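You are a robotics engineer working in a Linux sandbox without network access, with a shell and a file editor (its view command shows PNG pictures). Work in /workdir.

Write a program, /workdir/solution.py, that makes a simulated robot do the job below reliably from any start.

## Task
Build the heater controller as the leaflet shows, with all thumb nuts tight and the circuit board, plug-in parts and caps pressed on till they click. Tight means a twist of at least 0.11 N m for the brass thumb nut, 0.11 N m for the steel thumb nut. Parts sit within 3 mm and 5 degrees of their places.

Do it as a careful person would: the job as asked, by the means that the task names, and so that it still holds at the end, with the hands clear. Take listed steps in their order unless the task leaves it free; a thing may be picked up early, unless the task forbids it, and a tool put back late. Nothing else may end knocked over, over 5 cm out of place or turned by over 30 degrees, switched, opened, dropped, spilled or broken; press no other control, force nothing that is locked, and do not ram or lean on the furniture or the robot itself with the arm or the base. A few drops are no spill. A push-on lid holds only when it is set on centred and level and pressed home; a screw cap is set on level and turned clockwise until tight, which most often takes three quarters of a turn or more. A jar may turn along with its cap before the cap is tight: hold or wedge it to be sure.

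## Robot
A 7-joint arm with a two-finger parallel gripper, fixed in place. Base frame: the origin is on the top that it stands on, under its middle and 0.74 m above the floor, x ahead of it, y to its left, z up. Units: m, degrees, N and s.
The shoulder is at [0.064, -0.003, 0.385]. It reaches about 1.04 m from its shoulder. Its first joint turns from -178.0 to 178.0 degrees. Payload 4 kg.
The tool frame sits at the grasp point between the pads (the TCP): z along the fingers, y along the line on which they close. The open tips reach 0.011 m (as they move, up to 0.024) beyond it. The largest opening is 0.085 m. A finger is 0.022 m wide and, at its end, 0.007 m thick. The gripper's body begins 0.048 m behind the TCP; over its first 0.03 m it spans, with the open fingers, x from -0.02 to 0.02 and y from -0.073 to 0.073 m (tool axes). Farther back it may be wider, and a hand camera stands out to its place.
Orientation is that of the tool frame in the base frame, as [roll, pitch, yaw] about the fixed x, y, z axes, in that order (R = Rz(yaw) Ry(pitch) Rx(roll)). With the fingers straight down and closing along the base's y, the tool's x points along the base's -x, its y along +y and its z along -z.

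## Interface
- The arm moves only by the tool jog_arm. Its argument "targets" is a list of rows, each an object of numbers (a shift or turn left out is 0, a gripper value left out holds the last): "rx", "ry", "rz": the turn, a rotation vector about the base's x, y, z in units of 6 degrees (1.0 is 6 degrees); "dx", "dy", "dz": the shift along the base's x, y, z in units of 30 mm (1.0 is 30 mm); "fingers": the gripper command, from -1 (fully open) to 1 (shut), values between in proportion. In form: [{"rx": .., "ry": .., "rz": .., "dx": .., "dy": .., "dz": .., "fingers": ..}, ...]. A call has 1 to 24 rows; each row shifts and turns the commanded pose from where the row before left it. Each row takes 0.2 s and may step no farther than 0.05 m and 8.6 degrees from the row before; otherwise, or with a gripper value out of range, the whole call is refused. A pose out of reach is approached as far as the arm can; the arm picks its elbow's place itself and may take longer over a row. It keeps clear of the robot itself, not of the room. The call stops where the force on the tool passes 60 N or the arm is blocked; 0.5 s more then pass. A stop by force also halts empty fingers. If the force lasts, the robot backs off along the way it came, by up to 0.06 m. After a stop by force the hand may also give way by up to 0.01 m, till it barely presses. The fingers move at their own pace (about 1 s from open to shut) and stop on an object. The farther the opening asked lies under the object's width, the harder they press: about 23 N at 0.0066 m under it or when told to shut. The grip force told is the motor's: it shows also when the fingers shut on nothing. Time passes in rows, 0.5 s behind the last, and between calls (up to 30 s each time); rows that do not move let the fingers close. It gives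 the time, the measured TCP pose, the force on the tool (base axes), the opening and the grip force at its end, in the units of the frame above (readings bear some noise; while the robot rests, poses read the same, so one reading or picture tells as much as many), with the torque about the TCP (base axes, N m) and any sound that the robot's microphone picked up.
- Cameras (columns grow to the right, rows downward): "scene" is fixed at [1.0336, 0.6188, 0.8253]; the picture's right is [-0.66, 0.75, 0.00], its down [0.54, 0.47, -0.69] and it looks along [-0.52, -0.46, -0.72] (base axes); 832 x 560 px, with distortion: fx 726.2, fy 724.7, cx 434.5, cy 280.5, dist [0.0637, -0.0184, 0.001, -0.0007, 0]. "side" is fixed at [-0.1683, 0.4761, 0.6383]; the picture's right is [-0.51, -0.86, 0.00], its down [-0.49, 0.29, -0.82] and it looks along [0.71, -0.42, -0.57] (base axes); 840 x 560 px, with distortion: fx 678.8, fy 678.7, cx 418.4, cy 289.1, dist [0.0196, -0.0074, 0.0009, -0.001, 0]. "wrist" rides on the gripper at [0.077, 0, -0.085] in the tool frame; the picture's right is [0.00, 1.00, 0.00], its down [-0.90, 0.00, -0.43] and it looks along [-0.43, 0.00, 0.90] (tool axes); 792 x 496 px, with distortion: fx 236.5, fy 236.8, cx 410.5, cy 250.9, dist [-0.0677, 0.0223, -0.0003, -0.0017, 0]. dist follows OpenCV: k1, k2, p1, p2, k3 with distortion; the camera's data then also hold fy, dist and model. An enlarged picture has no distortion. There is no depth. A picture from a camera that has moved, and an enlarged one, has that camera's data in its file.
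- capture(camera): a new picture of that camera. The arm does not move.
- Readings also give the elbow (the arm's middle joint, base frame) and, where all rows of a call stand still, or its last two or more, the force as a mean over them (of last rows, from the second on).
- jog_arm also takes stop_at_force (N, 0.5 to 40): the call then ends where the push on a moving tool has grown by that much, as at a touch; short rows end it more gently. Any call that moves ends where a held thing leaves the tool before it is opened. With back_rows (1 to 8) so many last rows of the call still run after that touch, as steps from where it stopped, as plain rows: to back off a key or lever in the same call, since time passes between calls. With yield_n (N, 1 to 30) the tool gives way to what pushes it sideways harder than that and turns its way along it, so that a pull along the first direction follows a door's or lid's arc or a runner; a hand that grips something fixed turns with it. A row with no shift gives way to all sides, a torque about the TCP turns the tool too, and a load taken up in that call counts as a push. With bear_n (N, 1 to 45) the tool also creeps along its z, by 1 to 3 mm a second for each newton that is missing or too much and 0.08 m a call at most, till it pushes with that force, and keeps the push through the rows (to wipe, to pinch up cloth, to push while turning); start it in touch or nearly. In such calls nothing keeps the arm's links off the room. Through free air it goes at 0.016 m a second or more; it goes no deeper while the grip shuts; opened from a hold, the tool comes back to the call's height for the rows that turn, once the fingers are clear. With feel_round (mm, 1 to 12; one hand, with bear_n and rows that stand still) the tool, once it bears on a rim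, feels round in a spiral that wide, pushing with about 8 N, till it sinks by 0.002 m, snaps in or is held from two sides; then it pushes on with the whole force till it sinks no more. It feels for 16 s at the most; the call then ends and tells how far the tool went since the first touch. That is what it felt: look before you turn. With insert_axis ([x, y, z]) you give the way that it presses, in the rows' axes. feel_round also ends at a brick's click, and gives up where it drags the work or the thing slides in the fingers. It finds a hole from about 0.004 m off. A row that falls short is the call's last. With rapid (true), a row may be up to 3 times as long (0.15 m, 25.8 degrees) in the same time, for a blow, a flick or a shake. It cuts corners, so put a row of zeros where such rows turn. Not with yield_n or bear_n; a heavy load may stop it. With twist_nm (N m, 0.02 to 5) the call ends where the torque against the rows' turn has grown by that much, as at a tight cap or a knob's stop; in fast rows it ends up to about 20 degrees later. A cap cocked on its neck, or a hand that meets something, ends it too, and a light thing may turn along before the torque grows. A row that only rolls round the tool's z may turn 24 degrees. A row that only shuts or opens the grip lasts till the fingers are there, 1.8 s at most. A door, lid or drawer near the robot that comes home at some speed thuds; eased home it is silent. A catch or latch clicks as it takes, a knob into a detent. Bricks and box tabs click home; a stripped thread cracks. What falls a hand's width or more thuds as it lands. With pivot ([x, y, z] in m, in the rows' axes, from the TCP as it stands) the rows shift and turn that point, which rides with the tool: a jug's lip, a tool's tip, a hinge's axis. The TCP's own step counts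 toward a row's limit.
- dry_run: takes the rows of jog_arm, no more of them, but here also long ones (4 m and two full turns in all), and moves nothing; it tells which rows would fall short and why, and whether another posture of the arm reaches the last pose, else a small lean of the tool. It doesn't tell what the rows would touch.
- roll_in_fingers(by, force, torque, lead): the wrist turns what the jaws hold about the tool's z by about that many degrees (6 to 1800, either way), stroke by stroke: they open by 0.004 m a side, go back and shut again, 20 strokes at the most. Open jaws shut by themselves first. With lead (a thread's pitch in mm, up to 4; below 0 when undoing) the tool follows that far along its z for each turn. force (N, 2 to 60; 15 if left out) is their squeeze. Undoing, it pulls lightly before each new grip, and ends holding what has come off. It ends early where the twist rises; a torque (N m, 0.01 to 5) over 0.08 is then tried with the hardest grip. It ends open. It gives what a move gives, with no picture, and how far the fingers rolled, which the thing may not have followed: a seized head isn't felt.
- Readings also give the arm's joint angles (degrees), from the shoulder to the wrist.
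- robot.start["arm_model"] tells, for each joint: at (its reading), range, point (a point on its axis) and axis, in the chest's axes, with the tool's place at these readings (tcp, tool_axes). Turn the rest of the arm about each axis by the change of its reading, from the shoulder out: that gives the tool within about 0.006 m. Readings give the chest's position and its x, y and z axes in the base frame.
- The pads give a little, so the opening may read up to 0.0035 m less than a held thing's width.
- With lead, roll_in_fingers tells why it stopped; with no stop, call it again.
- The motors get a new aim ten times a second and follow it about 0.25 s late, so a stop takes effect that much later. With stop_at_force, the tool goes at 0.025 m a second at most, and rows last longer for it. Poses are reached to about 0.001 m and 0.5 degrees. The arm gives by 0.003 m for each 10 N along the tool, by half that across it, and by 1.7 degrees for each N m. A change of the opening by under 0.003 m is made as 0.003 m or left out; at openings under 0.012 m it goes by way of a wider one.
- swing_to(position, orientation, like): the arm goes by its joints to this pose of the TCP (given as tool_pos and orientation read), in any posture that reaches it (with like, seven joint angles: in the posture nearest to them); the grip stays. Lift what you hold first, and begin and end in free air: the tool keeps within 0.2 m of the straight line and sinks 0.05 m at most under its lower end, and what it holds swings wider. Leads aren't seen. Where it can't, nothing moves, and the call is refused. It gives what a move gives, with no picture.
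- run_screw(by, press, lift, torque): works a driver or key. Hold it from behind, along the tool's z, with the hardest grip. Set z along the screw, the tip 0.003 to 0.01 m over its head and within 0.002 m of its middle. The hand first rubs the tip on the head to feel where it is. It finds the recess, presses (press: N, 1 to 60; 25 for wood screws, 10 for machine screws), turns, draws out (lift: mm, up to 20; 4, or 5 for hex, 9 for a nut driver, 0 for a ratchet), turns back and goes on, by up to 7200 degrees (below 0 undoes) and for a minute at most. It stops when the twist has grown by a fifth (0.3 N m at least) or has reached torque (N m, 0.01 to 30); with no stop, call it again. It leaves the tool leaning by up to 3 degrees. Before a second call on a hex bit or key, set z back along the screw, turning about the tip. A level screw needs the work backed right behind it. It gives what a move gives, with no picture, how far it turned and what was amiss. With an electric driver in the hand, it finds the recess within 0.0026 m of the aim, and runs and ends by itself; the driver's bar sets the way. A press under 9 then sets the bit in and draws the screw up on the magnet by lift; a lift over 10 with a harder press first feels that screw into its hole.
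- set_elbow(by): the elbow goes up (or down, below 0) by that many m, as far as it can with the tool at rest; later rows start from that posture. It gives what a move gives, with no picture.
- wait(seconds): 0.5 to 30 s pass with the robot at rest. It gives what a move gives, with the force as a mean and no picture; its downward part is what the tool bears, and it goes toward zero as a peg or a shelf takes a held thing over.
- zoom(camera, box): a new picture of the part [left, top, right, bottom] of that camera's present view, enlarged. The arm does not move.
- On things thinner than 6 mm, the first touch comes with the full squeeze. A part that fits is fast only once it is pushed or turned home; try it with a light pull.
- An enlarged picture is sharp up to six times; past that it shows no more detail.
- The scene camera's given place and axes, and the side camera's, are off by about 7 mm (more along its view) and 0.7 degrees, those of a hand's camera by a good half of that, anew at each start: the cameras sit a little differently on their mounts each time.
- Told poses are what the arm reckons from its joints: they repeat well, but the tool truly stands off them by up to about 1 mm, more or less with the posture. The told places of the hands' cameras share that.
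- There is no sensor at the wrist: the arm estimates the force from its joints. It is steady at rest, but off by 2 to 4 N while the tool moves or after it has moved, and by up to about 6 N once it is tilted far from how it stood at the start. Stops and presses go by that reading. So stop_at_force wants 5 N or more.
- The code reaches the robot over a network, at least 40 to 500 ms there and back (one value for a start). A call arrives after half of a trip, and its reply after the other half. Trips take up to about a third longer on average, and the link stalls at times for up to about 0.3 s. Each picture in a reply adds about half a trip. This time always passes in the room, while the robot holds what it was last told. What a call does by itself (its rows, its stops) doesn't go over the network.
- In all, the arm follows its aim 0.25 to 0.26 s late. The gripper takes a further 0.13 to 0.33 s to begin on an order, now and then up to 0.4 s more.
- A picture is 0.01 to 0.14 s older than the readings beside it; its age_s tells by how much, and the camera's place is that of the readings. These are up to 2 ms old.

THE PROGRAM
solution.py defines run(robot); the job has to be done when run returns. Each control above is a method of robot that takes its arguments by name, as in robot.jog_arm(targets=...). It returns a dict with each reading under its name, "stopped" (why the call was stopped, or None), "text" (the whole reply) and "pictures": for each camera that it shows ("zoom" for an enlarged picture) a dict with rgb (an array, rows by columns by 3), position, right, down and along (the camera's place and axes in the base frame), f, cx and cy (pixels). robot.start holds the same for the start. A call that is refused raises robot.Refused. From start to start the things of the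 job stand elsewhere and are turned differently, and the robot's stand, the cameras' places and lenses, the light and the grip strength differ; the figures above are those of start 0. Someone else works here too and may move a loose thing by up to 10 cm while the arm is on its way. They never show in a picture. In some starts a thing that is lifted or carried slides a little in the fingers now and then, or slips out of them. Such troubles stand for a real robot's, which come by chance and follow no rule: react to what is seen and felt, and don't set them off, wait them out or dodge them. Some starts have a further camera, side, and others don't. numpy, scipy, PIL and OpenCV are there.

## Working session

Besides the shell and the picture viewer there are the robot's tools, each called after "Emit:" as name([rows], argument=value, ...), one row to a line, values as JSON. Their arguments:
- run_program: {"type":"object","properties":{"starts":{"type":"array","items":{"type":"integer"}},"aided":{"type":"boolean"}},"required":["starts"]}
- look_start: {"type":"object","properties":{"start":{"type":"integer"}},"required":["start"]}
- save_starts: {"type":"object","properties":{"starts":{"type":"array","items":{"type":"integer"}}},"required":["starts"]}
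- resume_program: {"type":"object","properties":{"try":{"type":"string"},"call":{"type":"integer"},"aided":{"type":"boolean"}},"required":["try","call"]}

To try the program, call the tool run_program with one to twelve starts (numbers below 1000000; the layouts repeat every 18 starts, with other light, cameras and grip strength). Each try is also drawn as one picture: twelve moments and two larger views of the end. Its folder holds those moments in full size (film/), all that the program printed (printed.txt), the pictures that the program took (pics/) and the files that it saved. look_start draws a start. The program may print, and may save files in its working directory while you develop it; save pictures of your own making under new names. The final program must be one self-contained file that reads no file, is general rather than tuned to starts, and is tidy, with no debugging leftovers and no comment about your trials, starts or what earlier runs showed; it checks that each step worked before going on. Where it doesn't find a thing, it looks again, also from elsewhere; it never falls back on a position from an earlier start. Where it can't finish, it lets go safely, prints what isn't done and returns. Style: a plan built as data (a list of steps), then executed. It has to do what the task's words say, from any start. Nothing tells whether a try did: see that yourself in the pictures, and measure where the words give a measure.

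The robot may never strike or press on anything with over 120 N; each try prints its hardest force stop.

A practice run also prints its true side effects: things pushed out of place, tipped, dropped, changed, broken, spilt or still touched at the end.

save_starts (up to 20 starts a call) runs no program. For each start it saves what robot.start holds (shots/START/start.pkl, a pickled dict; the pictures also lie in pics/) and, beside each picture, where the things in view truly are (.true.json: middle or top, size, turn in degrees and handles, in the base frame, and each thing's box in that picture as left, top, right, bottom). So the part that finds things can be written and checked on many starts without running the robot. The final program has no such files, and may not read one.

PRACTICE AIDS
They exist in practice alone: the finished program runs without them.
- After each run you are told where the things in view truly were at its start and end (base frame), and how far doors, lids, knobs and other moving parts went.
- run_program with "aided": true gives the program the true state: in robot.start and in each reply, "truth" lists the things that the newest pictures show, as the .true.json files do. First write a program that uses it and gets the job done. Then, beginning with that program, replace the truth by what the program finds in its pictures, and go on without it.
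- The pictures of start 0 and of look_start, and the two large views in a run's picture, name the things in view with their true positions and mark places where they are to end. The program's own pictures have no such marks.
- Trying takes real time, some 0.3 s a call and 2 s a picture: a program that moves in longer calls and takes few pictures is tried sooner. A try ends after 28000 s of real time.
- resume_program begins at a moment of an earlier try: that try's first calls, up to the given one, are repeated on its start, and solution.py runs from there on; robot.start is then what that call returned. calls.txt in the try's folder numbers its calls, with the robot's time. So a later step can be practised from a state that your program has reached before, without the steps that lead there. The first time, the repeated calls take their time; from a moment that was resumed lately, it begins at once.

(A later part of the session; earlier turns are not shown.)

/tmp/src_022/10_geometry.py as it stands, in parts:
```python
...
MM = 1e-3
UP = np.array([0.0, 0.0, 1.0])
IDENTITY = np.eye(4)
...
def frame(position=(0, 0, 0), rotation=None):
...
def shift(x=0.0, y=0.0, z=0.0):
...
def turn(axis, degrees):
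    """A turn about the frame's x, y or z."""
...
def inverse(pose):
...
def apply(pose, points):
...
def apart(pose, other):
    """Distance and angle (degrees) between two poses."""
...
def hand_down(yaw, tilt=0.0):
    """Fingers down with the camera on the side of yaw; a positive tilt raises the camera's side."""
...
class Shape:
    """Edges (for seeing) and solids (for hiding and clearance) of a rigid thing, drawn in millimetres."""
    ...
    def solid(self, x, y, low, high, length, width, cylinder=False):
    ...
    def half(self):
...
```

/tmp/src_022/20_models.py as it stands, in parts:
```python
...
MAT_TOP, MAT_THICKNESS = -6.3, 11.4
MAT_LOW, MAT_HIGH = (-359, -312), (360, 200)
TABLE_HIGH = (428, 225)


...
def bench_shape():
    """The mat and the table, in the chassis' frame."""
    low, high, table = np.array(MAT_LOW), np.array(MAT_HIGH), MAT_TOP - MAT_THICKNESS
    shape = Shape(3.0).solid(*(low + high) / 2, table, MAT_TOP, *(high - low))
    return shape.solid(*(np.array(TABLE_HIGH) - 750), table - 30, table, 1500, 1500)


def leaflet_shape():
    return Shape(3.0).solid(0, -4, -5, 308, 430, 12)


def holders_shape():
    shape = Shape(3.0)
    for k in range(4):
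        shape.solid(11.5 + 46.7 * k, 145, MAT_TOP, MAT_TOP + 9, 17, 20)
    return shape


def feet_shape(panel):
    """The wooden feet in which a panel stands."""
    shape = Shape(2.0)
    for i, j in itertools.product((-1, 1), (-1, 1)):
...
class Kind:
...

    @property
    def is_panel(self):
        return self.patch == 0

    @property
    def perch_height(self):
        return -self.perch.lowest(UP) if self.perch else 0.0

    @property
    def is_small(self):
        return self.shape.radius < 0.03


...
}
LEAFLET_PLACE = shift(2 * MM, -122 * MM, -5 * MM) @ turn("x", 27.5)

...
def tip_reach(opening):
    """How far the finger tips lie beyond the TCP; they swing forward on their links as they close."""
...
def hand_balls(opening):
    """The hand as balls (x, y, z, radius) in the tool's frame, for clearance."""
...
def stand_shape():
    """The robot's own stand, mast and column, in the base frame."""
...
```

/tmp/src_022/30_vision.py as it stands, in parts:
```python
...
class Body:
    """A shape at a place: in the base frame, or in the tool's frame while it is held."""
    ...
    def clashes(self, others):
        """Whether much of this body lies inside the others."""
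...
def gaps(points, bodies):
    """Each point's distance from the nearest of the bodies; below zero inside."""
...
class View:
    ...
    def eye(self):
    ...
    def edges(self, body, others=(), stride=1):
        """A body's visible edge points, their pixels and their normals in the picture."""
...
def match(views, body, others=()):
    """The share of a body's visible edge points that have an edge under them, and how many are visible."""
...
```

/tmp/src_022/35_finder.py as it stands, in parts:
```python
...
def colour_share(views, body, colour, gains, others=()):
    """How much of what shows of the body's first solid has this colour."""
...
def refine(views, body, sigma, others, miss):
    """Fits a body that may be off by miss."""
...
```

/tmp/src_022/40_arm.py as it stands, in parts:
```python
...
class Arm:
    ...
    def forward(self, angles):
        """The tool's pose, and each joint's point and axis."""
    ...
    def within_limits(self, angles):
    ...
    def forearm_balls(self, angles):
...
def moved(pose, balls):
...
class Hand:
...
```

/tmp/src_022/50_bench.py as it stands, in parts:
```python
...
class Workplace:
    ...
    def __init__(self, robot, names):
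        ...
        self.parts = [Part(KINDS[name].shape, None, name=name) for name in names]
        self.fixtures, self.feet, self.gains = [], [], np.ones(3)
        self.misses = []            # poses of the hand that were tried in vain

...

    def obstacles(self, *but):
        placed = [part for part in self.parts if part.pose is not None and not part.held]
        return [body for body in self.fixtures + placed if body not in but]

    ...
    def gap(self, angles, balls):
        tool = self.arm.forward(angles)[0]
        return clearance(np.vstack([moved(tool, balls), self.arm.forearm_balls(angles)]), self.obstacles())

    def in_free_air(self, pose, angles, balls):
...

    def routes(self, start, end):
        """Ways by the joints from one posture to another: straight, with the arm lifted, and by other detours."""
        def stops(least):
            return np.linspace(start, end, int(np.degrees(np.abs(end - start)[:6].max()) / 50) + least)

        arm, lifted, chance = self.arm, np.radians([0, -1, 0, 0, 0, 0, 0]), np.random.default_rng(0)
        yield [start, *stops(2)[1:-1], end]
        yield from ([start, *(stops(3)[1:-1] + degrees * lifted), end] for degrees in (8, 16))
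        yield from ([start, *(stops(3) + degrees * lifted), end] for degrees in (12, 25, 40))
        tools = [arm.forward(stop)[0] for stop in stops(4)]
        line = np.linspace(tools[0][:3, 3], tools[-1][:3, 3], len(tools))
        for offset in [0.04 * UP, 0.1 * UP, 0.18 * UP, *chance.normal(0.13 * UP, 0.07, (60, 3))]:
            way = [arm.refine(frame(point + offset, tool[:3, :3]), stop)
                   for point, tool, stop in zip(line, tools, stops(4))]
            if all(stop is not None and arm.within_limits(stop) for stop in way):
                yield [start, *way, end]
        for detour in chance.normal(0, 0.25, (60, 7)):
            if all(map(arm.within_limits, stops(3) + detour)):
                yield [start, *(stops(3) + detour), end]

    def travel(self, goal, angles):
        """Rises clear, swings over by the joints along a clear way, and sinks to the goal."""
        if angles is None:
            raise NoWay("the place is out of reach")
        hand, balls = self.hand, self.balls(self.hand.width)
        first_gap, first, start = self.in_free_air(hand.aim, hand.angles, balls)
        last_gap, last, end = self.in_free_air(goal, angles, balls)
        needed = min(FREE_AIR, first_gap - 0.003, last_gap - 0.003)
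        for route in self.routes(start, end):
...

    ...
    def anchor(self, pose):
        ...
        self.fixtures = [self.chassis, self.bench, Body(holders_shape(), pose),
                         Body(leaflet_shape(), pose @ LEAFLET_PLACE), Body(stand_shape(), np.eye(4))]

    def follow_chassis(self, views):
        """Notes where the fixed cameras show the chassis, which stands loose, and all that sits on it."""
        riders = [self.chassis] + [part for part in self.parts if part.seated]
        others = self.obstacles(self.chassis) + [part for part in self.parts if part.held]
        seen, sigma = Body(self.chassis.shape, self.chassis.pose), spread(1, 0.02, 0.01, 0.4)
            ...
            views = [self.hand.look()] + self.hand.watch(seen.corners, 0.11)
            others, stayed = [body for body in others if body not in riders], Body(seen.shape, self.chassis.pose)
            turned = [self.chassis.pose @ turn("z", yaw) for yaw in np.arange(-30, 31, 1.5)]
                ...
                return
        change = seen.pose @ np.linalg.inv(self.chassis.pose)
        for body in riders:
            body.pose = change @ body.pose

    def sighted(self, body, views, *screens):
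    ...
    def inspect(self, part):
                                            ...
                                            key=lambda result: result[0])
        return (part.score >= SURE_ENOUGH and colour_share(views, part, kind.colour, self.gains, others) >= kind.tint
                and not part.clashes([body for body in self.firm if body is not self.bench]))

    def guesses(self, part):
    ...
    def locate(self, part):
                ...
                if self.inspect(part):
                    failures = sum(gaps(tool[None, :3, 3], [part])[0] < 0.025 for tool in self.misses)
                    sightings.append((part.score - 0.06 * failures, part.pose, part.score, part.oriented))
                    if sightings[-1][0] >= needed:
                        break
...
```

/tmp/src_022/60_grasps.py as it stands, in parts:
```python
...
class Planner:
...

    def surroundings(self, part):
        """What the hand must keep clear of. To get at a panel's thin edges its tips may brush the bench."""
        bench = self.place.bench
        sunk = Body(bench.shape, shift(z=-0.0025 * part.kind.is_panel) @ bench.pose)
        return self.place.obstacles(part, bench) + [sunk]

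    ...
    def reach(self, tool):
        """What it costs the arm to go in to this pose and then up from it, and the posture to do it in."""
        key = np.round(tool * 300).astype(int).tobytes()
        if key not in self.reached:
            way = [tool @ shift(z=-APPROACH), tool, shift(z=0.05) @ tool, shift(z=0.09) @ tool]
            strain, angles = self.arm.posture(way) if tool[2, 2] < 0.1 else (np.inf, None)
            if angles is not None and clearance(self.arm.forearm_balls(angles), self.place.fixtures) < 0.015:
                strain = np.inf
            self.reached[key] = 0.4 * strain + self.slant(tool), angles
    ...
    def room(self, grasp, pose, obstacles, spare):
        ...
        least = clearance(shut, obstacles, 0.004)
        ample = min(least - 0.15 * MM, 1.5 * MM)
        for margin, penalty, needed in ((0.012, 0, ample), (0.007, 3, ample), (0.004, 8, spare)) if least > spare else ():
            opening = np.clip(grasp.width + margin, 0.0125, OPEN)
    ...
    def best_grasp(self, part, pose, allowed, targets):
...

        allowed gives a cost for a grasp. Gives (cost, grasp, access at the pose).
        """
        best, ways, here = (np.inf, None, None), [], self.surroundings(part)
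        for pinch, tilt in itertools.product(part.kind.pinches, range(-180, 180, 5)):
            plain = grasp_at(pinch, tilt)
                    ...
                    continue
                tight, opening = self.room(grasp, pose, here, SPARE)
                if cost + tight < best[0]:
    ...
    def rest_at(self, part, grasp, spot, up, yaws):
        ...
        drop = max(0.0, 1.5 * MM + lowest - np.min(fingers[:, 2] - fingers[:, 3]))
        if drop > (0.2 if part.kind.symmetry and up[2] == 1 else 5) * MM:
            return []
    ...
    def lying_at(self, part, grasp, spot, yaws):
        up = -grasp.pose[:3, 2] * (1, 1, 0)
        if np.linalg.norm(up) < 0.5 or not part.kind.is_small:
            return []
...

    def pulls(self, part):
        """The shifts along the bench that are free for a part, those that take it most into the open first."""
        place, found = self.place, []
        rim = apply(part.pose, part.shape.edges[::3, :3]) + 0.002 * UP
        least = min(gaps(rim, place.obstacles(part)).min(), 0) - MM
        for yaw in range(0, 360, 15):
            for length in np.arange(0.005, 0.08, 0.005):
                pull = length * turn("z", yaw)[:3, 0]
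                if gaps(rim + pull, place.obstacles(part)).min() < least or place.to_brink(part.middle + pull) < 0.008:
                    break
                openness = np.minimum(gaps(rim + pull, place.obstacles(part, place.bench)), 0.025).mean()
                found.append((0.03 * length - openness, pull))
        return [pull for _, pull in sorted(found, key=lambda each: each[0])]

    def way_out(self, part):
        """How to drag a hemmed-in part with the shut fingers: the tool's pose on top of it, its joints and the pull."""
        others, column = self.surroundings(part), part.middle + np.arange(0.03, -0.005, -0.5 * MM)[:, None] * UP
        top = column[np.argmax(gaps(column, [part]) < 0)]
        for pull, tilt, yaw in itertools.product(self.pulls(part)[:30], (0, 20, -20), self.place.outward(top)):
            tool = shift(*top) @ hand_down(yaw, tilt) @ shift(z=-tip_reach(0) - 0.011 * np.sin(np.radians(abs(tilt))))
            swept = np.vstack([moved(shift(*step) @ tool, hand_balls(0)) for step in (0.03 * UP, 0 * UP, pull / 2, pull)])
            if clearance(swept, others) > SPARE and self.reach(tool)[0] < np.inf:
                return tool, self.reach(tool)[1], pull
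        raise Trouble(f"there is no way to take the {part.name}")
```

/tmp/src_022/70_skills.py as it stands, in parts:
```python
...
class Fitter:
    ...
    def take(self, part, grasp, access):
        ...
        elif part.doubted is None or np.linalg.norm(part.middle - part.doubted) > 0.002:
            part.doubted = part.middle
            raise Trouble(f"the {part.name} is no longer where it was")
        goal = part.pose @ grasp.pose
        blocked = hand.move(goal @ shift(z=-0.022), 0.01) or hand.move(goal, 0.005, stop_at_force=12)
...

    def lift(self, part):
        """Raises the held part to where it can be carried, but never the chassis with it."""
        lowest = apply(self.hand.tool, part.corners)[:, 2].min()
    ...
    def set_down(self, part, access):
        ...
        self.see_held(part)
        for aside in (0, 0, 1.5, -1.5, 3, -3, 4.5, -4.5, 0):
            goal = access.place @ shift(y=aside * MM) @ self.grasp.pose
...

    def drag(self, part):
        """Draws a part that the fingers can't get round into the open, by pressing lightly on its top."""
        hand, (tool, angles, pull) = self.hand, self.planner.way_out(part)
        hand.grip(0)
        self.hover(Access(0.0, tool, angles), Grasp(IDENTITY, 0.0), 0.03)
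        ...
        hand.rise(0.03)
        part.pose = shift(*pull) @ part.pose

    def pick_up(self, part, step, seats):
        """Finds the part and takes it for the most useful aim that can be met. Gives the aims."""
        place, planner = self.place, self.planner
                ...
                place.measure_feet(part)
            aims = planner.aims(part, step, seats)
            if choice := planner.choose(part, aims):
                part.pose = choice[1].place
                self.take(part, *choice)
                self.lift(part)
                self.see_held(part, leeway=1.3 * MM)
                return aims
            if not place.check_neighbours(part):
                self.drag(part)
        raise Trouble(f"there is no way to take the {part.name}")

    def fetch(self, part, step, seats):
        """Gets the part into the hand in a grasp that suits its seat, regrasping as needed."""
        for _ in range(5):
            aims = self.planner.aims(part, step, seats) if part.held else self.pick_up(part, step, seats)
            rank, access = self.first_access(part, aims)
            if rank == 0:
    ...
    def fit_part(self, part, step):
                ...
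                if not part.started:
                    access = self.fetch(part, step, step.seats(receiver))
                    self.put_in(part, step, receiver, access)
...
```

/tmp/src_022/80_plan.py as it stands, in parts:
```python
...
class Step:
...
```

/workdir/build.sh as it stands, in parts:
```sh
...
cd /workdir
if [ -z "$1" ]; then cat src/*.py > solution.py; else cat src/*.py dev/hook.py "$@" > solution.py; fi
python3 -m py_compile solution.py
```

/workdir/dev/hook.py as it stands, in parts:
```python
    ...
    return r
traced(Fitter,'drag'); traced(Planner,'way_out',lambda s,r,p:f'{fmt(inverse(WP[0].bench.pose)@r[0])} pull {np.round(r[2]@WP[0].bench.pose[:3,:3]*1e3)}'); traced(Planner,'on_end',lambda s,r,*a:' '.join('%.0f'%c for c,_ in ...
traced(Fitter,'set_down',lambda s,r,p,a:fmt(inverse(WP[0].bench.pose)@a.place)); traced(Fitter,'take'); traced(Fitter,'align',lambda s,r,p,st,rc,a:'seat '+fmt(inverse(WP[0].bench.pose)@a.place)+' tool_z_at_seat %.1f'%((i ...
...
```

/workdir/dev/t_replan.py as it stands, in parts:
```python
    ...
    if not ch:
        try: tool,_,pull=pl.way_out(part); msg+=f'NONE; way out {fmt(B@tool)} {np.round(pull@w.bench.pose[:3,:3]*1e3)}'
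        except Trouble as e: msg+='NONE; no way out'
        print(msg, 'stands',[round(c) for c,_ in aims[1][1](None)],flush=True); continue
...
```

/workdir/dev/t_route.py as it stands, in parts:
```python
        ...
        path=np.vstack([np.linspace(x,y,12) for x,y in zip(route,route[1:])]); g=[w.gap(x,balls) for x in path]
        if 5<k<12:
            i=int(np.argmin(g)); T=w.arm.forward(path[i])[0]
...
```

```bash
cd /workdir; python3 - <<'E'
import re
def sub(f,a,b):
    s=open(f).read(); assert s.count(a)==1,(f,a,s.count(a)); open(f,'w').write(s.replace(a,b))
M='src/20_models.py'; B='src/50_bench.py'; G='src/60_grasps.py'; K='src/70_skills.py'
# room and leaflet
sub(M,'TABLE_HIGH = (428, 225)\n','TABLE_LOW, TABLE_HIGH = (-830, -560), (428, 225)\n')
sub(M,'''    """The mat and the table, in the chassis' frame."""
    low, high, table = np.array(MAT_LOW), np.array(MAT_HIGH), MAT_TOP - MAT_THICKNESS
    shape = Shape(3.0).solid(*(low + high) / 2, table, MAT_TOP, *(high - low))
    return shape.solid(*(np.array(TABLE_HIGH) - 750), table - 30, table, 1500, 1500)


def leaflet_shape():
    return Shape(3.0).solid(0, -4, -5, 308, 430, 12)


def holders_shape():
    shape = Shape(3.0)
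''','''    """The mat and the table, in the chassis' frame."""
    low, high, table = np.array(MAT_LOW), np.array(MAT_HIGH), MAT_TOP - MAT_THICKNESS
    shape = Shape(3.0).solid(*(low + high) / 2, table, MAT_TOP, *(high - low))
    return shape.solid(*(np.array(TABLE_HIGH) - 750), table - 30, table, 1500, 1500)


def walls_shape():
    """The room's corner in which the table stands."""
    x, y = np.array(TABLE_LOW) - 250
    return Shape(3.0).solid(x, 0, -100, 1500, 500, 3000).solid(0, y, -100, 1500, 3000, 500)


def leaflet_shape():
    return Shape(3.0).solid(0, -6, 0, 302, 426, 12)


def holders_shape():
    """The plugs' holders and the leaflet's flat foot."""
    shape = Shape(3.0).solid(0, -210, MAT_TOP, MAT_TOP + 4, 426, 165)
''')
sub(M,'LEAFLET_PLACE = shift(2 * MM, -122 * MM, -5 * MM) @ turn("x", 27.5)','LEAFLET_PLACE = shift(y=-120.6 * MM) @ turn("x", 30)')
sub(B,'''        self.fixtures, self.feet, self.gains = [], [], np.ones(3)
''','''        self.fixtures, self.walls, self.feet, self.gains = [], [], [], np.ones(3)
''')
sub(B,'''        return clearance(np.vstack([moved(tool, balls), self.arm.forearm_balls(angles)]), self.obstacles())
''','''        return clearance(np.vstack([moved(tool, balls), self.arm.forearm_balls(angles)]), self.obstacles() + self.walls)
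''')
sub(B,'''                         Body(leaflet_shape(), pose @ LEAFLET_PLACE), Body(stand_shape(), np.eye(4))]
''','''                         Body(leaflet_shape(), pose @ LEAFLET_PLACE), Body(stand_shape(), IDENTITY)]
        self.walls = [Body(walls_shape(), pose)]
''')
sub(G,'''            if angles is not None and clearance(self.arm.forearm_balls(angles), self.place.fixtures) < 0.015:
''','''            if angles is not None and clearance(self.arm.forearm_balls(angles), place.fixtures + place.walls) < 0.015:
''')
sub(G,'''        key = np.round(tool * 300).astype(int).tobytes()
''','''        place, key = self.place, np.round(tool * 300).astype(int).tobytes()
''')
sub(B,'for degrees in (12, 25, 40))','for degrees in (12, 25, 40, 55))')
sub(B,'for offset in [0.04 * UP, 0.1 * UP, 0.18 * UP, *chance.normal(0.13 * UP, 0.07, (60, 3))]:','for offset in [*np.outer((0.04, 0.1, 0.18, 0.28, 0.38), UP), *chance.normal(0.15 * UP, 0.08, (60, 3))]:')
E
python3 dev/t_route2.py | head -24; grep -n "def cover" -A22 src/35_finder.py
```

```text
grasp [-10.4 19.0 24.8 | 90.0 0.0 30.0] 0.04258847236633301
 rank 1 [-335.3 -44.0 77.4 | 175.5 90.0 175.7] tool [-310.6 -25.0 127.7 | -179.9 60.0 90.3]
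 from [-109.   41.    2.  135.  148.  -36.   -5.] to [ 20.  57.   1. 118.  25.  64.   4.]
 gaps 0.03 0.026015203921259666 0.0
   0 4 -50.4 10 36 3 [-139.9 -218.8 71.9 | 172.4 -5.6 82.7]
   1 5 -50.7 10 48 3 [-150.2 -245.5 128.4 | 167.3 -8.9 83.4]
   2 5 -46.1 7 48 3 [-187.1 -257.4 154.3 | 167.1 -12.2 83.7]
   3 7 -45.1 21 72 3 [-149.8 -258.5 160.4 | 163.8 -8.2 84.1]
   4 7 -14.2 19 72 3 [-154.4 -286.2 244.2 | 155.0 -3.5 85.3]
   5 7 7.7 15 72 3 [-218.5 -304.2 321.3 | 150.8 3.2 85.3]
   6 7 5.1 23 72 4 [-86.2 -271.4 477.1 | 122.7 11.9 81.5]
   7 7 -26.2 34 72 3 [-40.0 -315.4 193.1 | 149.0 11.8 54.3]
   8 7 -50.4 18 72 3 [97.9 -263.8 156.0 | 149.3 -3.4 88.7]
   9 7 -51.8 22 72 3 [-148.7 -127.6 -23.1 | -175.0 -23.5 69.3]
   10 7 -9.0 9 72 3 [-239.3 -283.7 235.4 | 160.6 -10.3 120.5]
   11 7 -51.4 37 72 3 [46.1 -330.9 164.0 | 145.2 31.7 66.2]
   12 7 -14.0 42 72 3 [58.6 -286.5 231.3 | 138.3 8.0 48.8]
   13 7 -27.1 17 72 3 [-167.3 -120.5 122.2 | 149.1 -34.4 115.2]
 routes 44
47:    def cover(self, body, all_of_it=True):
48-        """Leaves out what this body hides: all of it, or just those of its solids that reach this view's height."""
49-        for view, free in zip(self.views, self.free):
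50-            self._cover(view, free, body, -np.inf if all_of_it else self.height - 2 * MM)
51-
52-    def spots(self, kind, count):
53-        """The likeliest places of a part of this kind."""
54-        radius = round(kind.patch * MM / self.CELL)
55-        disc = np.float32(cv2.getStructuringElement(cv2.MORPH_ELLIPSE, (2 * radius + 1,) * 2))
56-        total, seen = 0.0, 0.5
57-        for image, free in zip(self.images, self.free):
58-            mask = in_colour(image, kind.colour)
59-            if kind.colour == "gold":
60-                mask &= in_colour(image, "brass") | (image.max(2) > 1.2)
61-            response = cv2.filter2D(np.float32(mask & free), -1, disc / disc.sum())
62-            if kind.colour == "steel":
63-                response = np.minimum(2 * response, 1) * self.roundness(image, free, radius + 2)
64-            total, seen = total + response * free, seen + free
65-        response, spots = cv2.GaussianBlur(np.float32(total / seen), (0, 0), radius / 3), []
66-        while len(spots) < count and response.max() > 0.06:
67-            row, column = np.unravel_index(response.argmax(), response.shape)
68-            spots.append(self.points[row, column])
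69-            cv2.circle(response, (int(column), int(row)), 2 * radius + 2, 0, -1)
```

```bash
cd /workdir; export OMP_NUM_THREADS=1 OPENBLAS_NUM_THREADS=1; cat >> dev/t_route2.py <<'E'
start,end=a[2],b[2]
for q2,q4 in ((15,75),(0,90),(0,70),(-10,90)):
  for h in (0.0,0.12,0.2):
    ups=[w.arm.refine(shift(z=h)@w.arm.forward(s)[0],s) for s in (start,end)]
    if any(u is None for u in ups): continue
    high=[np.r_[s[0],np.radians((q2,0,q4)),s[4:]] for s in ups]
    route=[start,ups[0],*high,ups[1],end]
    path=np.vstack([np.linspace(x,y,20) for x,y in zip(route,route[1:])]); g=[w.gap(x,balls) for x in path]
    i=int(np.argmin(g)); T=w.arm.forward(path[i])[0]
    who=min(w.obstacles()+w.walls,key=lambda o:clearance(np.vstack([moved(T,balls),w.arm.forearm_balls(path[i])]),[o]))
    print(q2,q4,h,round(min(g)*1e3,1),i,getattr(who,'name',None) or (w.fixtures+w.walls).index(who),fmt(inverse(B)@T))
E
python3 dev/t_route2.py | tail -12
```

```text
15 75 0.0 -117.6 39 11 [-82.4 -618.5 582.7 | 137.2 33.1 83.2]
15 75 0.12 -3.9 39 11 [-100.7 -490.5 501.4 | 153.4 10.8 94.8]
15 75 0.2 26.0 99 9 [-310.6 -25.0 127.7 | -179.9 60.0 90.3]
0 90 0.0 -23.6 38 11 [-137.2 -522.5 559.1 | 140.0 29.7 84.4]
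0 90 0.12 26.0 99 9 [-310.6 -25.0 127.7 | -179.9 60.0 90.3]
0 90 0.2 26.0 99 9 [-310.6 -25.0 127.7 | -179.9 60.0 90.3]
0 70 0.0 -71.5 35 11 [-119.1 -572.8 588.2 | 137.8 32.7 82.4]
0 70 0.12 26.0 99 9 [-310.6 -25.0 127.7 | -179.9 60.0 90.3]
0 70 0.2 26.0 99 9 [-310.6 -25.0 127.7 | -179.9 60.0 90.3]
-10 90 0.0 3.8 35 11 [-161.0 -493.3 520.0 | 142.7 26.0 84.8]
-10 90 0.12 26.0 99 9 [-310.6 -25.0 127.7 | -179.9 60.0 90.3]
-10 90 0.2 26.0 99 9 [-310.6 -25.0 127.7 | -179.9 60.0 90.3]
```

```bash
cd /workdir; export OMP_NUM_THREADS=1 OPENBLAS_NUM_THREADS=1; python3 - <<'E'
import re
def sub(f,a,b):
    s=open(f).read(); assert s.count(a)==1,(f,a,s.count(a)); open(f,'w').write(s.replace(a,b))
M='src/20_models.py'; B='src/50_bench.py'; G='src/60_grasps.py'; K='src/70_skills.py'
s=open(B).read()
a=s.index('    def routes(self'); b=s.index('    def travel(self')
s=s[:a]+'''    def routes(self, start, end):
        """Ways by the joints from one posture to another: straight, with the arm lifted, and by other detours."""
        def stops(least):
            return np.linspace(start, end, int(np.degrees(np.abs(end - start)[:6].max()) / 50) + least)

        def along_line(offset):
            tools = [arm.forward(stop)[0] for stop in stops(4)]
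            line = np.linspace(tools[0][:3, 3], tools[-1][:3, 3], len(tools)) + offset
            return [arm.refine(frame(point, tool[:3, :3]), stop) for point, tool, stop in zip(line, tools, stops(4))]

        def overhead(height):
            first, *_, last = way = along_line(height * UP)
            if first is None or last is None:
                return way
            upright = [np.r_[stop[0], np.radians([5, 0, 85]), stop[4:]] for stop in (first, last)]
            return [first, *np.linspace(*upright, len(way) - 1), last]

        arm, lifted, chance = self.arm, np.radians([0, -1, 0, 0, 0, 0, 0]), np.random.default_rng(0)
        yield [start, *stops(2)[1:-1], end]
        yield from ([start, *(stops(3)[1:-1] + degrees * lifted), end] for degrees in (8, 16))
        yield from ([start, *(stops(3) + degrees * lifted), end] for degrees in (12, 25, 40))
        for way in itertools.chain(map(along_line, np.outer((0.04, 0.1, 0.18), UP)), map(overhead, (0.1, 0.2)),
                                   map(along_line, chance.normal(0.13 * UP, 0.07, (60, 3))),
                                   (stops(3) + detour for detour in chance.normal(0, 0.25, (60, 7)))):
            if all(stop is not None and arm.within_limits(stop) for stop in way):
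                yield [start, *way, end]

'''+s[b:]
open(B,'w').write(s)
E
sed -i '/^start,end=a/,$d' dev/t_route2.py; python3 dev/t_route2.py | tail -12; sed -i 's/if 5<k<12:/if min(g)>0.012 and k<14:/' dev/t_route.py; python3 dev/t_route.py 0 3 8 | cut -c1-150
```

```text
   3 7 -45.1 21 72 3 [-149.8 -258.5 160.4 | 163.8 -8.2 84.1]
   4 7 -14.2 19 72 3 [-154.4 -286.2 244.2 | 155.0 -3.5 85.3]
   5 7 7.7 15 72 3 [-218.5 -304.2 321.3 | 150.8 3.2 85.3]
   6 9 12.8 16 96 3 [-256.4 -326.9 303.3 | 169.3 -15.7 86.7]
   7 9 26.0 95 96 9 [-310.6 -25.0 127.7 | -179.9 60.0 90.3]
   8 8 -13.7 8 84 3 [-222.1 -251.1 222.2 | -177.9 -31.8 76.8]
   9 7 -26.2 34 72 3 [-40.0 -315.4 193.1 | 149.0 11.8 54.3]
   10 7 -50.4 18 72 3 [97.9 -263.8 156.0 | 149.3 -3.4 88.7]
   11 7 -51.8 22 72 3 [-148.7 -127.6 -23.1 | -175.0 -23.5 69.3]
   12 7 -9.0 9 72 3 [-239.3 -283.7 235.4 | 160.6 -10.3 120.5]
   13 7 -51.4 37 72 3 [46.1 -330.9 164.0 | 145.2 31.7 66.2]
 routes 46
0 grasp [49.4 14.2 24.8 | 90.0 0.0 -5.0] 0.044985055923461914
 rank 1 [-335.7 -42.7 77.3 | 156.5 -90.0 23.4] tool [-310.9 -56.9 166.7 | -179.6 -85.0 89.6]
 from [-10.  41. -30. 123.  59.  40. -55.] to [-83.  74. -20. 108. -11.  81. 161.]
 gaps 0.03 0.02602506494382576 0.0
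   8 7 26.0 71 72 9 [-310.9 -56.9 166.7 | -179.6 -85.0 89.6]
   9 8 26.0 83 84 9 [-310.9 -56.9 166.7 | -179.6 -85.0 89.6]
   10 8 26.0 83 84 9 [-310.9 -56.9 166.7 | -179.6 -85.0 89.6]
   11 7 26.0 71 72 9 [-310.9 -56.9 166.7 | -179.6 -85.0 89.6]
   12 7 26.0 71 72 9 [-310.9 -56.9 166.7 | -179.6 -85.0 89.6]
 routes 106
3 grasp [-23.8 18.8 24.8 | 90.0 0.0 0.0] 0.043239593505859375
 rank 1 [-285.7 -42.8 77.1 | -96.9 90.0 83.0] tool [-310.5 -61.5 140.8 | -6.9 90.0 83.0]
 from [-25.  41.  -1. 127. -61.  40.  87.] to [-67.  78.  -1. 110. -24.  81.   2.]
 gaps 0.03 0.026024719564854717 0.0
   8 6 26.0 59 60 9 [-310.5 -61.5 140.9 | -8.8 90.0 81.1]
   10 7 26.0 71 72 9 [-310.5 -61.5 140.9 | -8.8 90.0 81.1]
   11 6 26.0 59 60 9 [-310.5 -61.5 140.9 | -8.8 90.0 81.1]
 routes 111
8 grasp [-23.8 18.8 24.8 | 90.0 0.0 0.0] 0.04879927635192871
 rank 1 [-286.0 -42.8 77.2 | 26.6 90.0 -153.3] tool [-310.8 -61.6 141.0 | 116.6 90.0 -153.3]
 from [-27.  41.  -2. 129. -65.  38.  90.] to [-67.  78.  -1. 111. -24.  81.   2.]
 gaps 0.03 0.0260247784908579 0.0
   8 6 26.0 59 60 9 [-310.7 -61.6 141.0 | 115.3 90.0 -154.7]
   10 7 26.0 71 72 9 [-310.7 -61.6 141.0 | 115.3 90.0 -154.7]
   11 6 26.0 59 60 9 [-310.7 -61.6 141.0 | 115.3 90.0 -154.7]
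 routes 109
```

```bash
cd /workdir; export OMP_NUM_THREADS=1 OPENBLAS_NUM_THREADS=1; python3 - <<'E'
import re
def sub(f,a,b):
    s=open(f).read(); assert s.count(a)==1,(f,a,s.count(a)); open(f,'w').write(s.replace(a,b))
M='src/20_models.py'; B='src/50_bench.py'; G='src/60_grasps.py'; K='src/70_skills.py'
# ---- bench
sub(B,'''    def obstacles(self, *but):
''','''    @property
    def riders(self):
        """The chassis and all that sits on it."""
        return [self.chassis] + [part for part in self.parts if part.seated]

    def failures(self, body):
        """How often the hand has come in vain to where this body is."""
        return sum(gaps(tool[None, :3, 3], [body])[0] < 0.025 for tool in self.misses)

    def obstacles(self, *but):
''')
sub(B,'''    def follow_chassis(self, views):
        """Notes where the fixed cameras show the chassis, which stands loose, and all that sits on it."""
        riders = [self.chassis] + [part for part in self.parts if part.seated]
        others =''','''    def displace_chassis(self, change):
        for body in self.riders:
            body.pose = change @ body.pose

    def follow_chassis(self, views):
        """Notes where the fixed cameras show the chassis, which stands loose."""
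        others =''')
sub(B,'if body not in riders], Body','if body not in self.riders], Body')
sub(B,'''        change = seen.pose @ np.linalg.inv(self.chassis.pose)
        for body in riders:
            body.pose = change @ body.pose
''','''        self.displace_chassis(seen.pose @ np.linalg.inv(self.chassis.pose))
''')
sub(B,'''        return (part.score >= SURE_ENOUGH and colour_share(views, part, kind.colour, self.gains, others) >= kind.tint
                and not part.clashes([body for body in self.firm if body is not self.bench]))
''','''        large = [other for other in self.obstacles(part, *self.firm) if not other.kind.is_small]
        return (part.score >= SURE_ENOUGH and colour_share(views, part, kind.colour, self.gains, others) >= kind.tint
                and not part.clashes([body for body in self.firm if body is not self.bench])
                and not any(part.clashes([other]) and match(views, other, others)[0] > 0.6 for other in large))
''')
sub(B,'''                    failures = sum(gaps(tool[None, :3, 3], [part])[0] < 0.025 for tool in self.misses)
                    sightings.append((part.score - 0.06 * failures, part.pose, part.score, part.oriented))
''','''                    sightings.append((part.score - 0.06 * self.failures(part), part.pose, part.score, part.oriented))
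''')
# ---- planner
sub(G,'''    def surroundings(self, part):
        """What the hand must keep clear of. To get at a panel's thin edges its tips may brush the bench."""
        bench = self.place.bench
        sunk = Body(bench.shape, shift(z=-0.0025 * part.kind.is_panel) @ bench.pose)
''','''    def surroundings(self, part, wariness=0.0):
        """What the hand must keep clear of. To get at a panel's thin edges its tips may brush the bench."""
        bench = self.place.bench
        sunk = Body(bench.shape, shift(z=-0.0025 * part.kind.is_panel - wariness) @ bench.pose)
''')
sub(G,'''        ample = min(least - 0.15 * MM, 1.5 * MM)
''','''        ample = min(least - 0.15 * MM, max(spare, SPARE) + 0.8 * MM)
''')
sub(G,'''        allowed gives a cost for a grasp. Gives (cost, grasp, access at the pose).
        """
        best, ways, here = (np.inf, None, None), [], self.surroundings(part)
''','''        allowed gives a cost for a grasp. After failures there, the hand keeps farther from the things round it.
        Gives (cost, grasp, access at the pose).
        """
        wariness = self.place.failures(Body(part.shape, pose)) % 3 * MM
        best, ways, here = (np.inf, None, None), [], self.surroundings(part, wariness)
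''')
sub(G,'self.room(grasp, pose, here, SPARE)','self.room(grasp, pose, here, SPARE + wariness)')
sub(G,'if drop > (0.2 if part.kind.symmetry and up[2] == 1 else 5) * MM:','if drop > ((0.2 if part.kind.symmetry and up[2] == 1 else 5) + 2 * part.held) * MM:')
sub(G,'if np.linalg.norm(up) < 0.5 or not part.kind.is_small:','if np.linalg.norm(up) < (0.35 if part.held else 0.55) or not part.kind.is_small:')
s=open(G).read()
a=s.index('    def pulls(self')
s=s[:a]+'''    def pulls(self, part):
        """The shifts along the bench that take a part more into the open, the best first."""
        def openness(pull):
            return np.sqrt(np.clip(gaps(rim + pull, place.obstacles(part, place.bench)) / 0.025, 0, 1)).mean()

        place, found = self.place, []
        rim = apply(part.pose, part.shape.edges[::3, :3]) + 0.002 * UP
        least, before = min(gaps(rim, place.obstacles(part)).min(), 0) - MM, openness(0)
        for yaw in range(0, 360, 15):
            for length in np.arange(0.005, 0.08, 0.005):
                pull = length * turn("z", yaw)[:3, 0]
                if gaps(rim + pull, place.obstacles(part)).min() < least or place.to_brink(part.middle + pull) < 0.008:
                    break
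                found.append((openness(pull) - before - length, pull))
        return [pull for gain, pull in sorted(found, key=lambda each: -each[0]) if gain > 0.015]

    def way_out(self, part):
        """How to drag a hemmed-in part with the shut fingers: (the tool on its top, the joints, the pull), or None."""
        others, column = self.surroundings(part), part.middle + np.arange(0.03, -0.005, -0.5 * MM)[:, None] * UP
        top = column[np.argmax(gaps(column, [part]) < 0)]
        for pull, tilt, yaw in itertools.product(self.pulls(part)[:30], (0, 20, -20), self.place.outward(top)):
            tool = shift(*top) @ hand_down(yaw, tilt) @ shift(z=-tip_reach(0) - 0.011 * np.sin(np.radians(abs(tilt))))
            swept = [moved(shift(*step) @ tool, hand_balls(0)) for step in (0.03 * UP, 0 * UP, pull / 2, pull)]
            if clearance(np.vstack(swept), others) > SPARE and self.reach(tool)[0] < np.inf:
                return tool, self.reach(tool)[1], pull
        return None
'''
open(G,'w').write(s)
# ---- skills
sub(K,'''            part.doubted = part.middle
''','''            part.doubted = part.middle
            place.misses.append(part.pose @ grasp.pose)
''')
sub(K,'''    def lift(self, part):
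''','''    def leave_brink(self, part):
        """Brings a small part that was taken near the table's edge inwards while it is still low."""
        place, hand, balls = self.place, self.hand, self.place.balls(self.hand.width)
        corners, bench = apply(hand.tool, part.corners), place.bench.pose
        inward = bench[:3, :2] @ np.minimum(np.array(TABLE_HIGH) * MM - 0.075 - apply(inverse(bench), corners[0])[:2], 0)
        if not part.kind.is_small or np.linalg.norm(inward) < 0.025:
            return
        for share, height in itertools.product((1, 0.6), (0.012, 0.022, 0.032)):
            raised = shift(z=max(place.level + height - corners[:, 2].min(), 0.005)) @ hand.aim
            way = [shift(*each * inward) @ raised for each in np.linspace(0, share, 9)]
            if clearance(np.vstack([moved(tool, balls) for tool in way]), place.obstacles()) > 0.004:
                hand.move(raised, 0.005, stop_at_force=9) or hand.move(way[-1], 0.005, stop_at_force=9)
                return

    def lift(self, part):
''')
sub(K,'for aside in (0, 0, 1.5, -1.5, 3, -3, 4.5, -4.5, 0):','for aside in (0, 0, *np.outer(np.arange(0.7, 4.5, 0.7), (1, -1)).flat, 0):')
sub(K,'''    def drag(self, part):
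        """Draws a part that the fingers can't get round into the open, by pressing lightly on its top."""
        hand, (tool, angles, pull) = self.hand, self.planner.way_out(part)
''','''    def drag(self, part, tool, angles, pull):
        """Draws a part that the fingers can't get round into the open, by pressing lightly on its top."""
        hand = self.hand
''')
sub(K,'''    def pick_up(self, part, step, seats):
''','''    def make_room(self, part):
        """Draws the chassis, by its relay, a little away from a part that lies beside it. Tells if it could."""
        place, hand, chassis = self.place, self.hand, self.place.chassis
        relay = next((other for other in place.riders[1:] if other.name == "relay"), None)
        side = apply(inverse(chassis.pose), part.middle)[:2] / chassis.shape.half[:2]
        change = shift(*-0.022 * chassis.pose[:3, :2] @ np.trunc(side / np.abs(side).max()))
        beside = np.abs(side).max() > 1 and gaps(apply(part.pose, part.shape.edges[:, :3]), [chassis]).min() < 0.025
        if not (relay and beside and apart(change @ chassis.pose, place.bench.pose)[0] < 0.046):
            return False
        seat = relay.pose
        _, grasp, access = self.planner.best_grasp(relay, seat, lambda grasp: grasp.tilt, lambda grasp: [(0.0, seat)])
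        if grasp is None:
            return False
        self.take(relay, grasp, access)
        with suppress(NoWay):
            hand.move(change @ hand.aim, 0.004, stop_at_force=35)
        self.let_go(relay, access.opening)
        relay.pose = seat
        place.displace_chassis(change)
        place.follow_chassis(hand.watch(chassis.corners))
        return True

    def pick_up(self, part, step, receiver):
''')
sub(K,'''            aims = planner.aims(part, step, seats)
            if choice''','''            aims = planner.aims(part, step, step.seats(receiver))
            if choice''')
sub(K,'''                self.take(part, *choice)
''','''                self.take(part, *choice)
                self.leave_brink(part)
''')
sub(K,'''            if not place.check_neighbours(part):
                self.drag(part)
        raise''','''            if place.check_neighbours(part):
                continue
            if way := planner.way_out(part):
                self.drag(part, *way)
            elif not self.make_room(part):
                break
        place.misses.append(frame(part.middle))
        raise''')
sub(K,'''    def fetch(self, part, step, seats):''','''    def fetch(self, part, step, receiver):''')
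sub(K,'''            aims = self.planner.aims(part, step, seats) if part.held else self.pick_up(part, step, seats)
''','''            held = part.held and self.planner.aims(part, step, step.seats(receiver))
            rank, access = self.first_access(part, held or self.pick_up(part, step, receiver))
''')
sub(K,'''self.pick_up(part, step, receiver))
            rank, access = self.first_access(part, aims)
''','''self.pick_up(part, step, receiver))
''')
sub(K,'access = self.fetch(part, step, step.seats(receiver))','access = self.fetch(part, step, receiver)')
H='dev/hook.py'
sub(H,'''traced(Fitter,'drag'); traced(Planner,'way_out',lambda s,r,p:f'{''','''traced(Fitter,'drag'); traced(Fitter,'make_room',lambda s,r,p:f'{r} {fmt(inverse(WP[0].bench.pose)@WP[0].chassis.pose)}'); traced(Planner,'way_out',lambda s,r,p:'None' if r is None else f'{''')
E
cat > dev/t_corr.py <<'E'
exec(open('/workdir/dev/lib.py').read())
import glob
calls=sorted(int(f[-8:-4]) for f in glob.glob('/workdir/runs/023_start15/s*.pkl')); call=[c for c in calls if c<748][-1]; print(call)
w=world('023_start15',call); f=Fitter(w); B=w.bench.pose; pl=f.planner
part=[x for x in w.parts if x.name=='black panel'][0]; step=[s for s in PLAN if s.part==part.name][0]
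part.pose=B@unfmt('[-55 -67 -0.5 | 91 -2 0.6]'); part.oriented=False
for it in range(5):
    t=time.time(); aims=pl.aims(part,step,step.seats(w.chassis)); ch=pl.choose(part,aims)
    if ch: print('grasp',fmt(inverse(B)@ch[1].place@ch[0].pose),ch[1].cost,time.time()-t); break
    way=pl.way_out(part)
    if way: print('drag',np.round(way[2]@B[:3,:3]*1e3),time.time()-t); part.pose=shift(*way[2])@part.pose
    else:
        relay=w.parts[1]; r=pl.best_grasp(relay,relay.pose,lambda g:g.tilt,lambda g:[(0.0,relay.pose)])
        print('room',r[0],fmt(inverse(B)@relay.pose@r[1].pose),r[1].width,r[2].opening,time.time()-t); w.displace_chassis(shift(*0.022*B[:3,1]))
E
sed -i "s/try: tool,_,pull=pl.way_out(part)/try: tool,_,pull=pl.way_out(part)/; s/except Trouble as e: msg+='NONE; no way out'/except TypeError as e: msg+='NONE; no way out'/" dev/t_replan.py
python3 dev/t_corr.py & python3 dev/t_replan.py 1 6 11 | cut -c1-200; wait
```

```text
1 018_start0 black panel or=False lean 58 21s NONE; way out [-96.0 -114.5 39.8 | 180.0 0.0 -18.8] [-21.  21.   0.] stands [127, 127, 127, 127, 127, 127, 127, 127, 130, 130, 130, 130, 130, 130, 130, 13
6 018_start10 silver panel or=False lean 66 6s NONE; no way out stands [130, 130, 130, 130, 132, 132, 132, 132]
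11 018_start16 black panel or=False lean 91 7s NONE; way out [-102.8 -95.2 31.0 | 180.0 -20.0 -7.7] [-75.   0.   0.] stands [127, 127, 127, 127, 127, 127, 127, 127, 164, 164, 164, 164, 164, 164, 164, 
731
room 7.126690542980036 [50.8 2.1 38.1 | -179.4 -0.2 89.8] 0.0428 0.0548 20.7457332611084
drag [ 7. 13. -0.] 19.098910093307495
grasp [-32.8 -78.9 17.9 | -178.9 -27.0 0.1] 203.03668391779746 16.65807819366455
```

```bash
cd /workdir; export OMP_NUM_THREADS=1 OPENBLAS_NUM_THREADS=1; python3 - <<'E'
exec(open('/workdir/dev/lib.py').read())
d,c,name,pose=pickle.load(open(f'/tmp/fallen6.pkl','rb')); w=world(d,c); B=inverse(w.bench.pose)
k=[j for j,p in enumerate(w.parts) if p.name==name and not p.seated][0]; part=w.parts[k]; part.pose=pose; part.held=False
print(fmt(B@pose),np.round(apply(B,part.corners)*1e3))
for p in w.parts:
    if not p.seated and p.pose is not None and p.kind.is_panel: print(p.name,fmt(B@p.pose))
pl=Planner(w); print([np.round(p@w.bench.pose[:3,:3]*1e3) for p in pl.pulls(part)[:8]],len(pl.pulls(part)))
print(fmt(B))
E
```

```text
[-191.3 -35.1 -6.4 | 66.2 0.0 -177.6] [[-108.  -31.   -8.]
 [-110.   14.   12.]
 [-108.  -32.   -5.]
 [-110.   13.   15.]
 [-275.  -38.   -8.]
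 [-277.    7.   12.]
 [-275.  -39.   -5.]
 [-277.    6.   15.]]
silver panel [-191.3 -35.1 -6.4 | 66.2 0.0 -177.6]
black panel [-235.1 -98.7 -5.8 | -2.5 -0.3 0.2]
vent panel [-255.2 11.1 -6.2 | -2.3 0.3 0.0]
vent panel [-215.2 64.4 -6.4 | -2.0 -0.0 0.1]
[] 0
[-521.6 -140.5 -17.5 | 0.0 0.0 45.0]
```

```bash
cd /workdir; export OMP_NUM_THREADS=1 OPENBLAS_NUM_THREADS=1; python3 - <<'E'
def sub(f,a,b):
    s=open(f).read(); assert s.count(a)==1,(f,a,s.count(a)); open(f,'w').write(s.replace(a,b))
M='src/20_models.py'; B='src/50_bench.py'; G='src/60_grasps.py'; K='src/70_skills.py'
sub(G,'''        """The shifts along the bench that take a part more into the open, the best first."""''','''        """The shifts along the bench that are free for a part, each with how much more open they leave it."""''')
sub(G,'''        return [pull for gain, pull in sorted(found, key=lambda each: -each[0]) if gain > 0.015]

    def way_out(self, part):
''','''        return sorted(found, key=lambda each: -each[0])

    def way_out(self, part, least_gain):
''')
sub(G,'''        for pull, tilt, yaw in itertools.product(self.pulls(part)[:30], (0, 20, -20), self.place.outward(top)):
''','''        pulls = [pull for gain, pull in self.pulls(part) if gain > least_gain]
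        for pull, tilt, yaw in itertools.product(pulls[:30], (0, 20, -20), self.place.outward(top)):
''')
sub(K,'''            if place.check_neighbours(part):
                continue
            if way := planner.way_out(part):
                self.drag(part, *way)
            elif not self.make_room(part):
                break
''','''            if not (place.check_neighbours(part) or self.drag(part, 0.015) or self.make_room(part) or self.drag(part)):
                break
''')
sub(K,'''    def drag(self, part, tool, angles, pull):
        """Draws a part that the fingers can't get round into the open, by pressing lightly on its top."""
        hand = self.hand
''','''    def drag(self, part, least_gain=-np.inf):
        """Draws a hemmed-in part into the open, by pressing lightly on its top. Tells if it could."""
        hand, way = self.hand, self.planner.way_out(part, least_gain)
        if way is None:
            return False
        tool, angles, pull = way
''')
sub(K,'''        part.pose = shift(*pull) @ part.pose
''','''        part.pose = shift(*pull) @ part.pose
        return True
''')
sub('dev/hook.py',"traced(Planner,'way_out',lambda s,r,p:","traced(Planner,'way_out',lambda s,r,p,g:")
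E
sed -i 's/pl.way_out(part)/pl.way_out(part,0.015)/' dev/t_corr.py; sed -i 's/pl.way_out(part)/pl.way_out(part,-1)/' dev/t_replan.py; python3 dev/t_replan.py 6 | cut -c1-200; cat dev/resume.py; grep -n "DROP\|STATE" runs/023_start15/log.txt | tail -5;  dev/lg.sh runs/023_start15 740 752 150; grep -c REFUSED runs/023_start15/log.txt; grep -n REFUSED runs/023_start15/log.txt | head -3 | cut -c1-60
```

```text
6 018_start10 silver panel or=False lean 66 6s NONE; way out [-192.3 -12.5 28.9 | -180.0 0.0 16.6] [-5. -1.  0.] stands [130, 130, 130, 130, 132, 132, 132, 132]
import sys,pickle,base64,os,re
d,c,script=sys.argv[1],int(sys.argv[2]),sys.argv[3]
st=pickle.load(open(f'{d}/s{c:04d}.pkl','rb')); st['start']={k:v for k,v in st['start'].items() if k not in('text','truth')}; st['call']=c
open('/tmp/state.py','w').write(f"import base64\nSTATE=pickle.loads(base64.b64decode({base64.b64encode(pickle.dumps(st))!r}))\n")
os.system(f'./build.sh /tmp/state.py {script}')
760:#### STATE 521 begin yellow plug
895:#### STATE 615 begin purple plug
988:#### STATE 680 begin silver panel
1061:#### STATE 731 begin black panel
1082:@@ DROP black panel [-53.87 -70.07 86.01 | 1.60 0.40 0.49]
   fit[take] body 0.80 moved [0.09 0.30 0.04 | 0.14 0.29 -0.09] at [-234.72 -97.38 -6.34 | 4.36 0.15 0.04]
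#741 {3, [-5.45, 1.73, -22.18]} -> [-226.6 -102.5 62.1] F=[-1.2, 2.1, 2.4] w=14.8
#742 {saf: 12, 5, [-5.74, 1.61, -21.18]} -> [-231.8 -100.9 41.6] F=[-2.3, 1.6, 0.7] w=14.8
#743 {1, w: 0.0} -> [-231.9 -100.8 41.4] F=[-2.4, 1.4, 0.8] w=2.9
== take black panel 4s
#744 {saf: 9, 19, [0.0, 0.0, 92.0]} -> [-232.1 -101.5 132.5] F=[-3.0, 1.8, -1.4] w=2.9
== see_held black panel 1s 0.75 [9.76 -0.03 47.03 | -179.97 14.82 -0.09]
#746 swing_to {err: 0.6} -> [-50.9 -71.4 133.9] F=[-1.6, 0.2, -0.7] w=2.9
@@ DROP black panel [-53.87 -70.07 86.01 | 1.60 0.40 0.49]
#747 {1, w: 8.9} -> [-50.9 -71.4 133.9] F=[-2.7, 2.3, 1.2] w=7.9  {heard: thud}
#748 {1, w: 0.0} -> [-50.9 -71.3 133.9] F=[-2.6, 2.3, 1.1] w=0.0
@@ PRINT Trouble: the arm was stopped on its way (None).
@@ TROUBLE black panel the arm was stopped on its way (None)
#749 {2, [0.0, 0.0, 30.0]} -> [-51.4 -72.1 164.0] F=[-2.3, 2.0, 0.3] w=0.0
#750 {1, w: 85.0} -> [-51.2 -72.0 163.9] F=[-2.2, 2.0, 0.4] w=85.3
#751 swing_to {err: 0.2} -> [-24.0 -67.0 136.1] F=[-0.8, 1.6, 1.8] w=85.3
3
130:#78 swing_to REFUSED it found no way there; nothing move
131:#79 swing_to REFUSED it found no way there; nothing move
132:#80 swing_to REFUSED it found no way there; nothing move
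```

```bash
cd /workdir; cat > /tmp/x_c.py <<'E'
_p=list(STATE['parts'][10]); _p[0]=STATE['bench']@shift(-0.054,-0.07,-0.03); STATE['parts'][10]=tuple(_p); STATE['call']=749
_fp=Fitter.fit_part
def fit_part(self,part,step):
    return _fp(self,part,step) and part.name!='black panel'
Fitter.fit_part=fit_part
E
python3 dev/resume.py runs/023_start15 731 /tmp/x_c.py; sed -n 744,748p runs/023_start15/calls.txt
```

```text
744 1737.3 s jog_arm
745 1738.5 s jog_arm
746 1739.5 s jog_arm
747 1741.5 s jog_arm
748 1743.5 s swing_to
```

Emit:
resume_program(try="023_start15", call=746)

```text
start 15: the program ran to its end; ended at 4599 s after 960 calls; force stops 0; side effects: none; picture: runs/024_start15/film.png
truly, at the start (base frame, m): gold heat sink middle [0.839, 0.299, 0.017], turned 49.0 degrees; white relay middle [0.621, 0.335, 0.021], turned 78.0 degrees; silver socket panel middle [0.287, 0.099, 0.036], turned -180.0 degrees; black mains panel middle [0.287, 0.041, 0.036], turned -180.0 degrees; teal vent panel middle [0.307, 0.206, 0.036], turned -180.0 degrees; teal vent panel middle [0.267, 0.153, 0.036], turned -180.0 degrees; black controller lid middle [0.76, 0.105, 0.027], turned -180.0 degrees; brass thumb nut middle [0.428, 0.235, 0.017], turned -21.0 degrees; brass thumb nut middle [0.174, 0.305, 0.017], turned 55.0 degrees; green circuit board middle [0.322, 0.28, 0.024], turned -180.0 degrees; red fuse middle [0.515, 0.044, 0.018], turned 161.0 degrees; blue timer module middle [0.744, 0.304, 0.018], turned -152.0 degrees; yellow capacitor middle [0.492, 0.248, 0.018], turned -91.0 degrees; purple sensor module middle [0.693, 0.323, 0.018], turned 106.0 degrees; steel thumb nut middle [0.178, 0.066, 0.017], turned -153.0 degrees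; steel thumb nut middle [0.135, 0.171, 0.006], turned -130.0 degrees
truly, at the end (base frame, m): gold heat sink middle [0.573, 0.157, 0.024], turned 1.0 degrees; white relay middle [0.573, 0.158, 0.04], turned -179.0 degrees; silver socket panel middle [0.522, 0.219, 0.043], turned -179.0 degrees; black mains panel middle [0.469, 0.048, 0.013], turned 179.0 degrees; teal vent panel middle [0.307, 0.204, 0.036], turned 180.0 degrees; teal vent panel middle [0.267, 0.151, 0.036], turned 180.0 degrees; black controller lid middle [0.76, 0.105, 0.027], turned 180.0 degrees; brass thumb nut middle [0.573, 0.181, 0.056], turned 60.0 degrees; brass thumb nut middle [0.233, 0.261, 0.017], turned -112.0 degrees; green circuit board middle [0.494, 0.135, 0.031], turned -179.0 degrees; red fuse middle [0.525, 0.136, 0.042], turned 1.0 degrees; blue timer module middle [0.505, 0.136, 0.042], turned 2.0 degrees; yellow capacitor middle [0.49, 0.182, 0.025], turned 108.0 degrees; purple sensor module middle [0.462, 0.135, 0.042], turned -179.0 degrees; steel thumb nut middle [0.178, 0.066, 0.017], turned -153.0 degrees; steel thumb nut middle [0.135, 0.171, 0.006], turned -130.0 degrees
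seated 10 troubles 10
```

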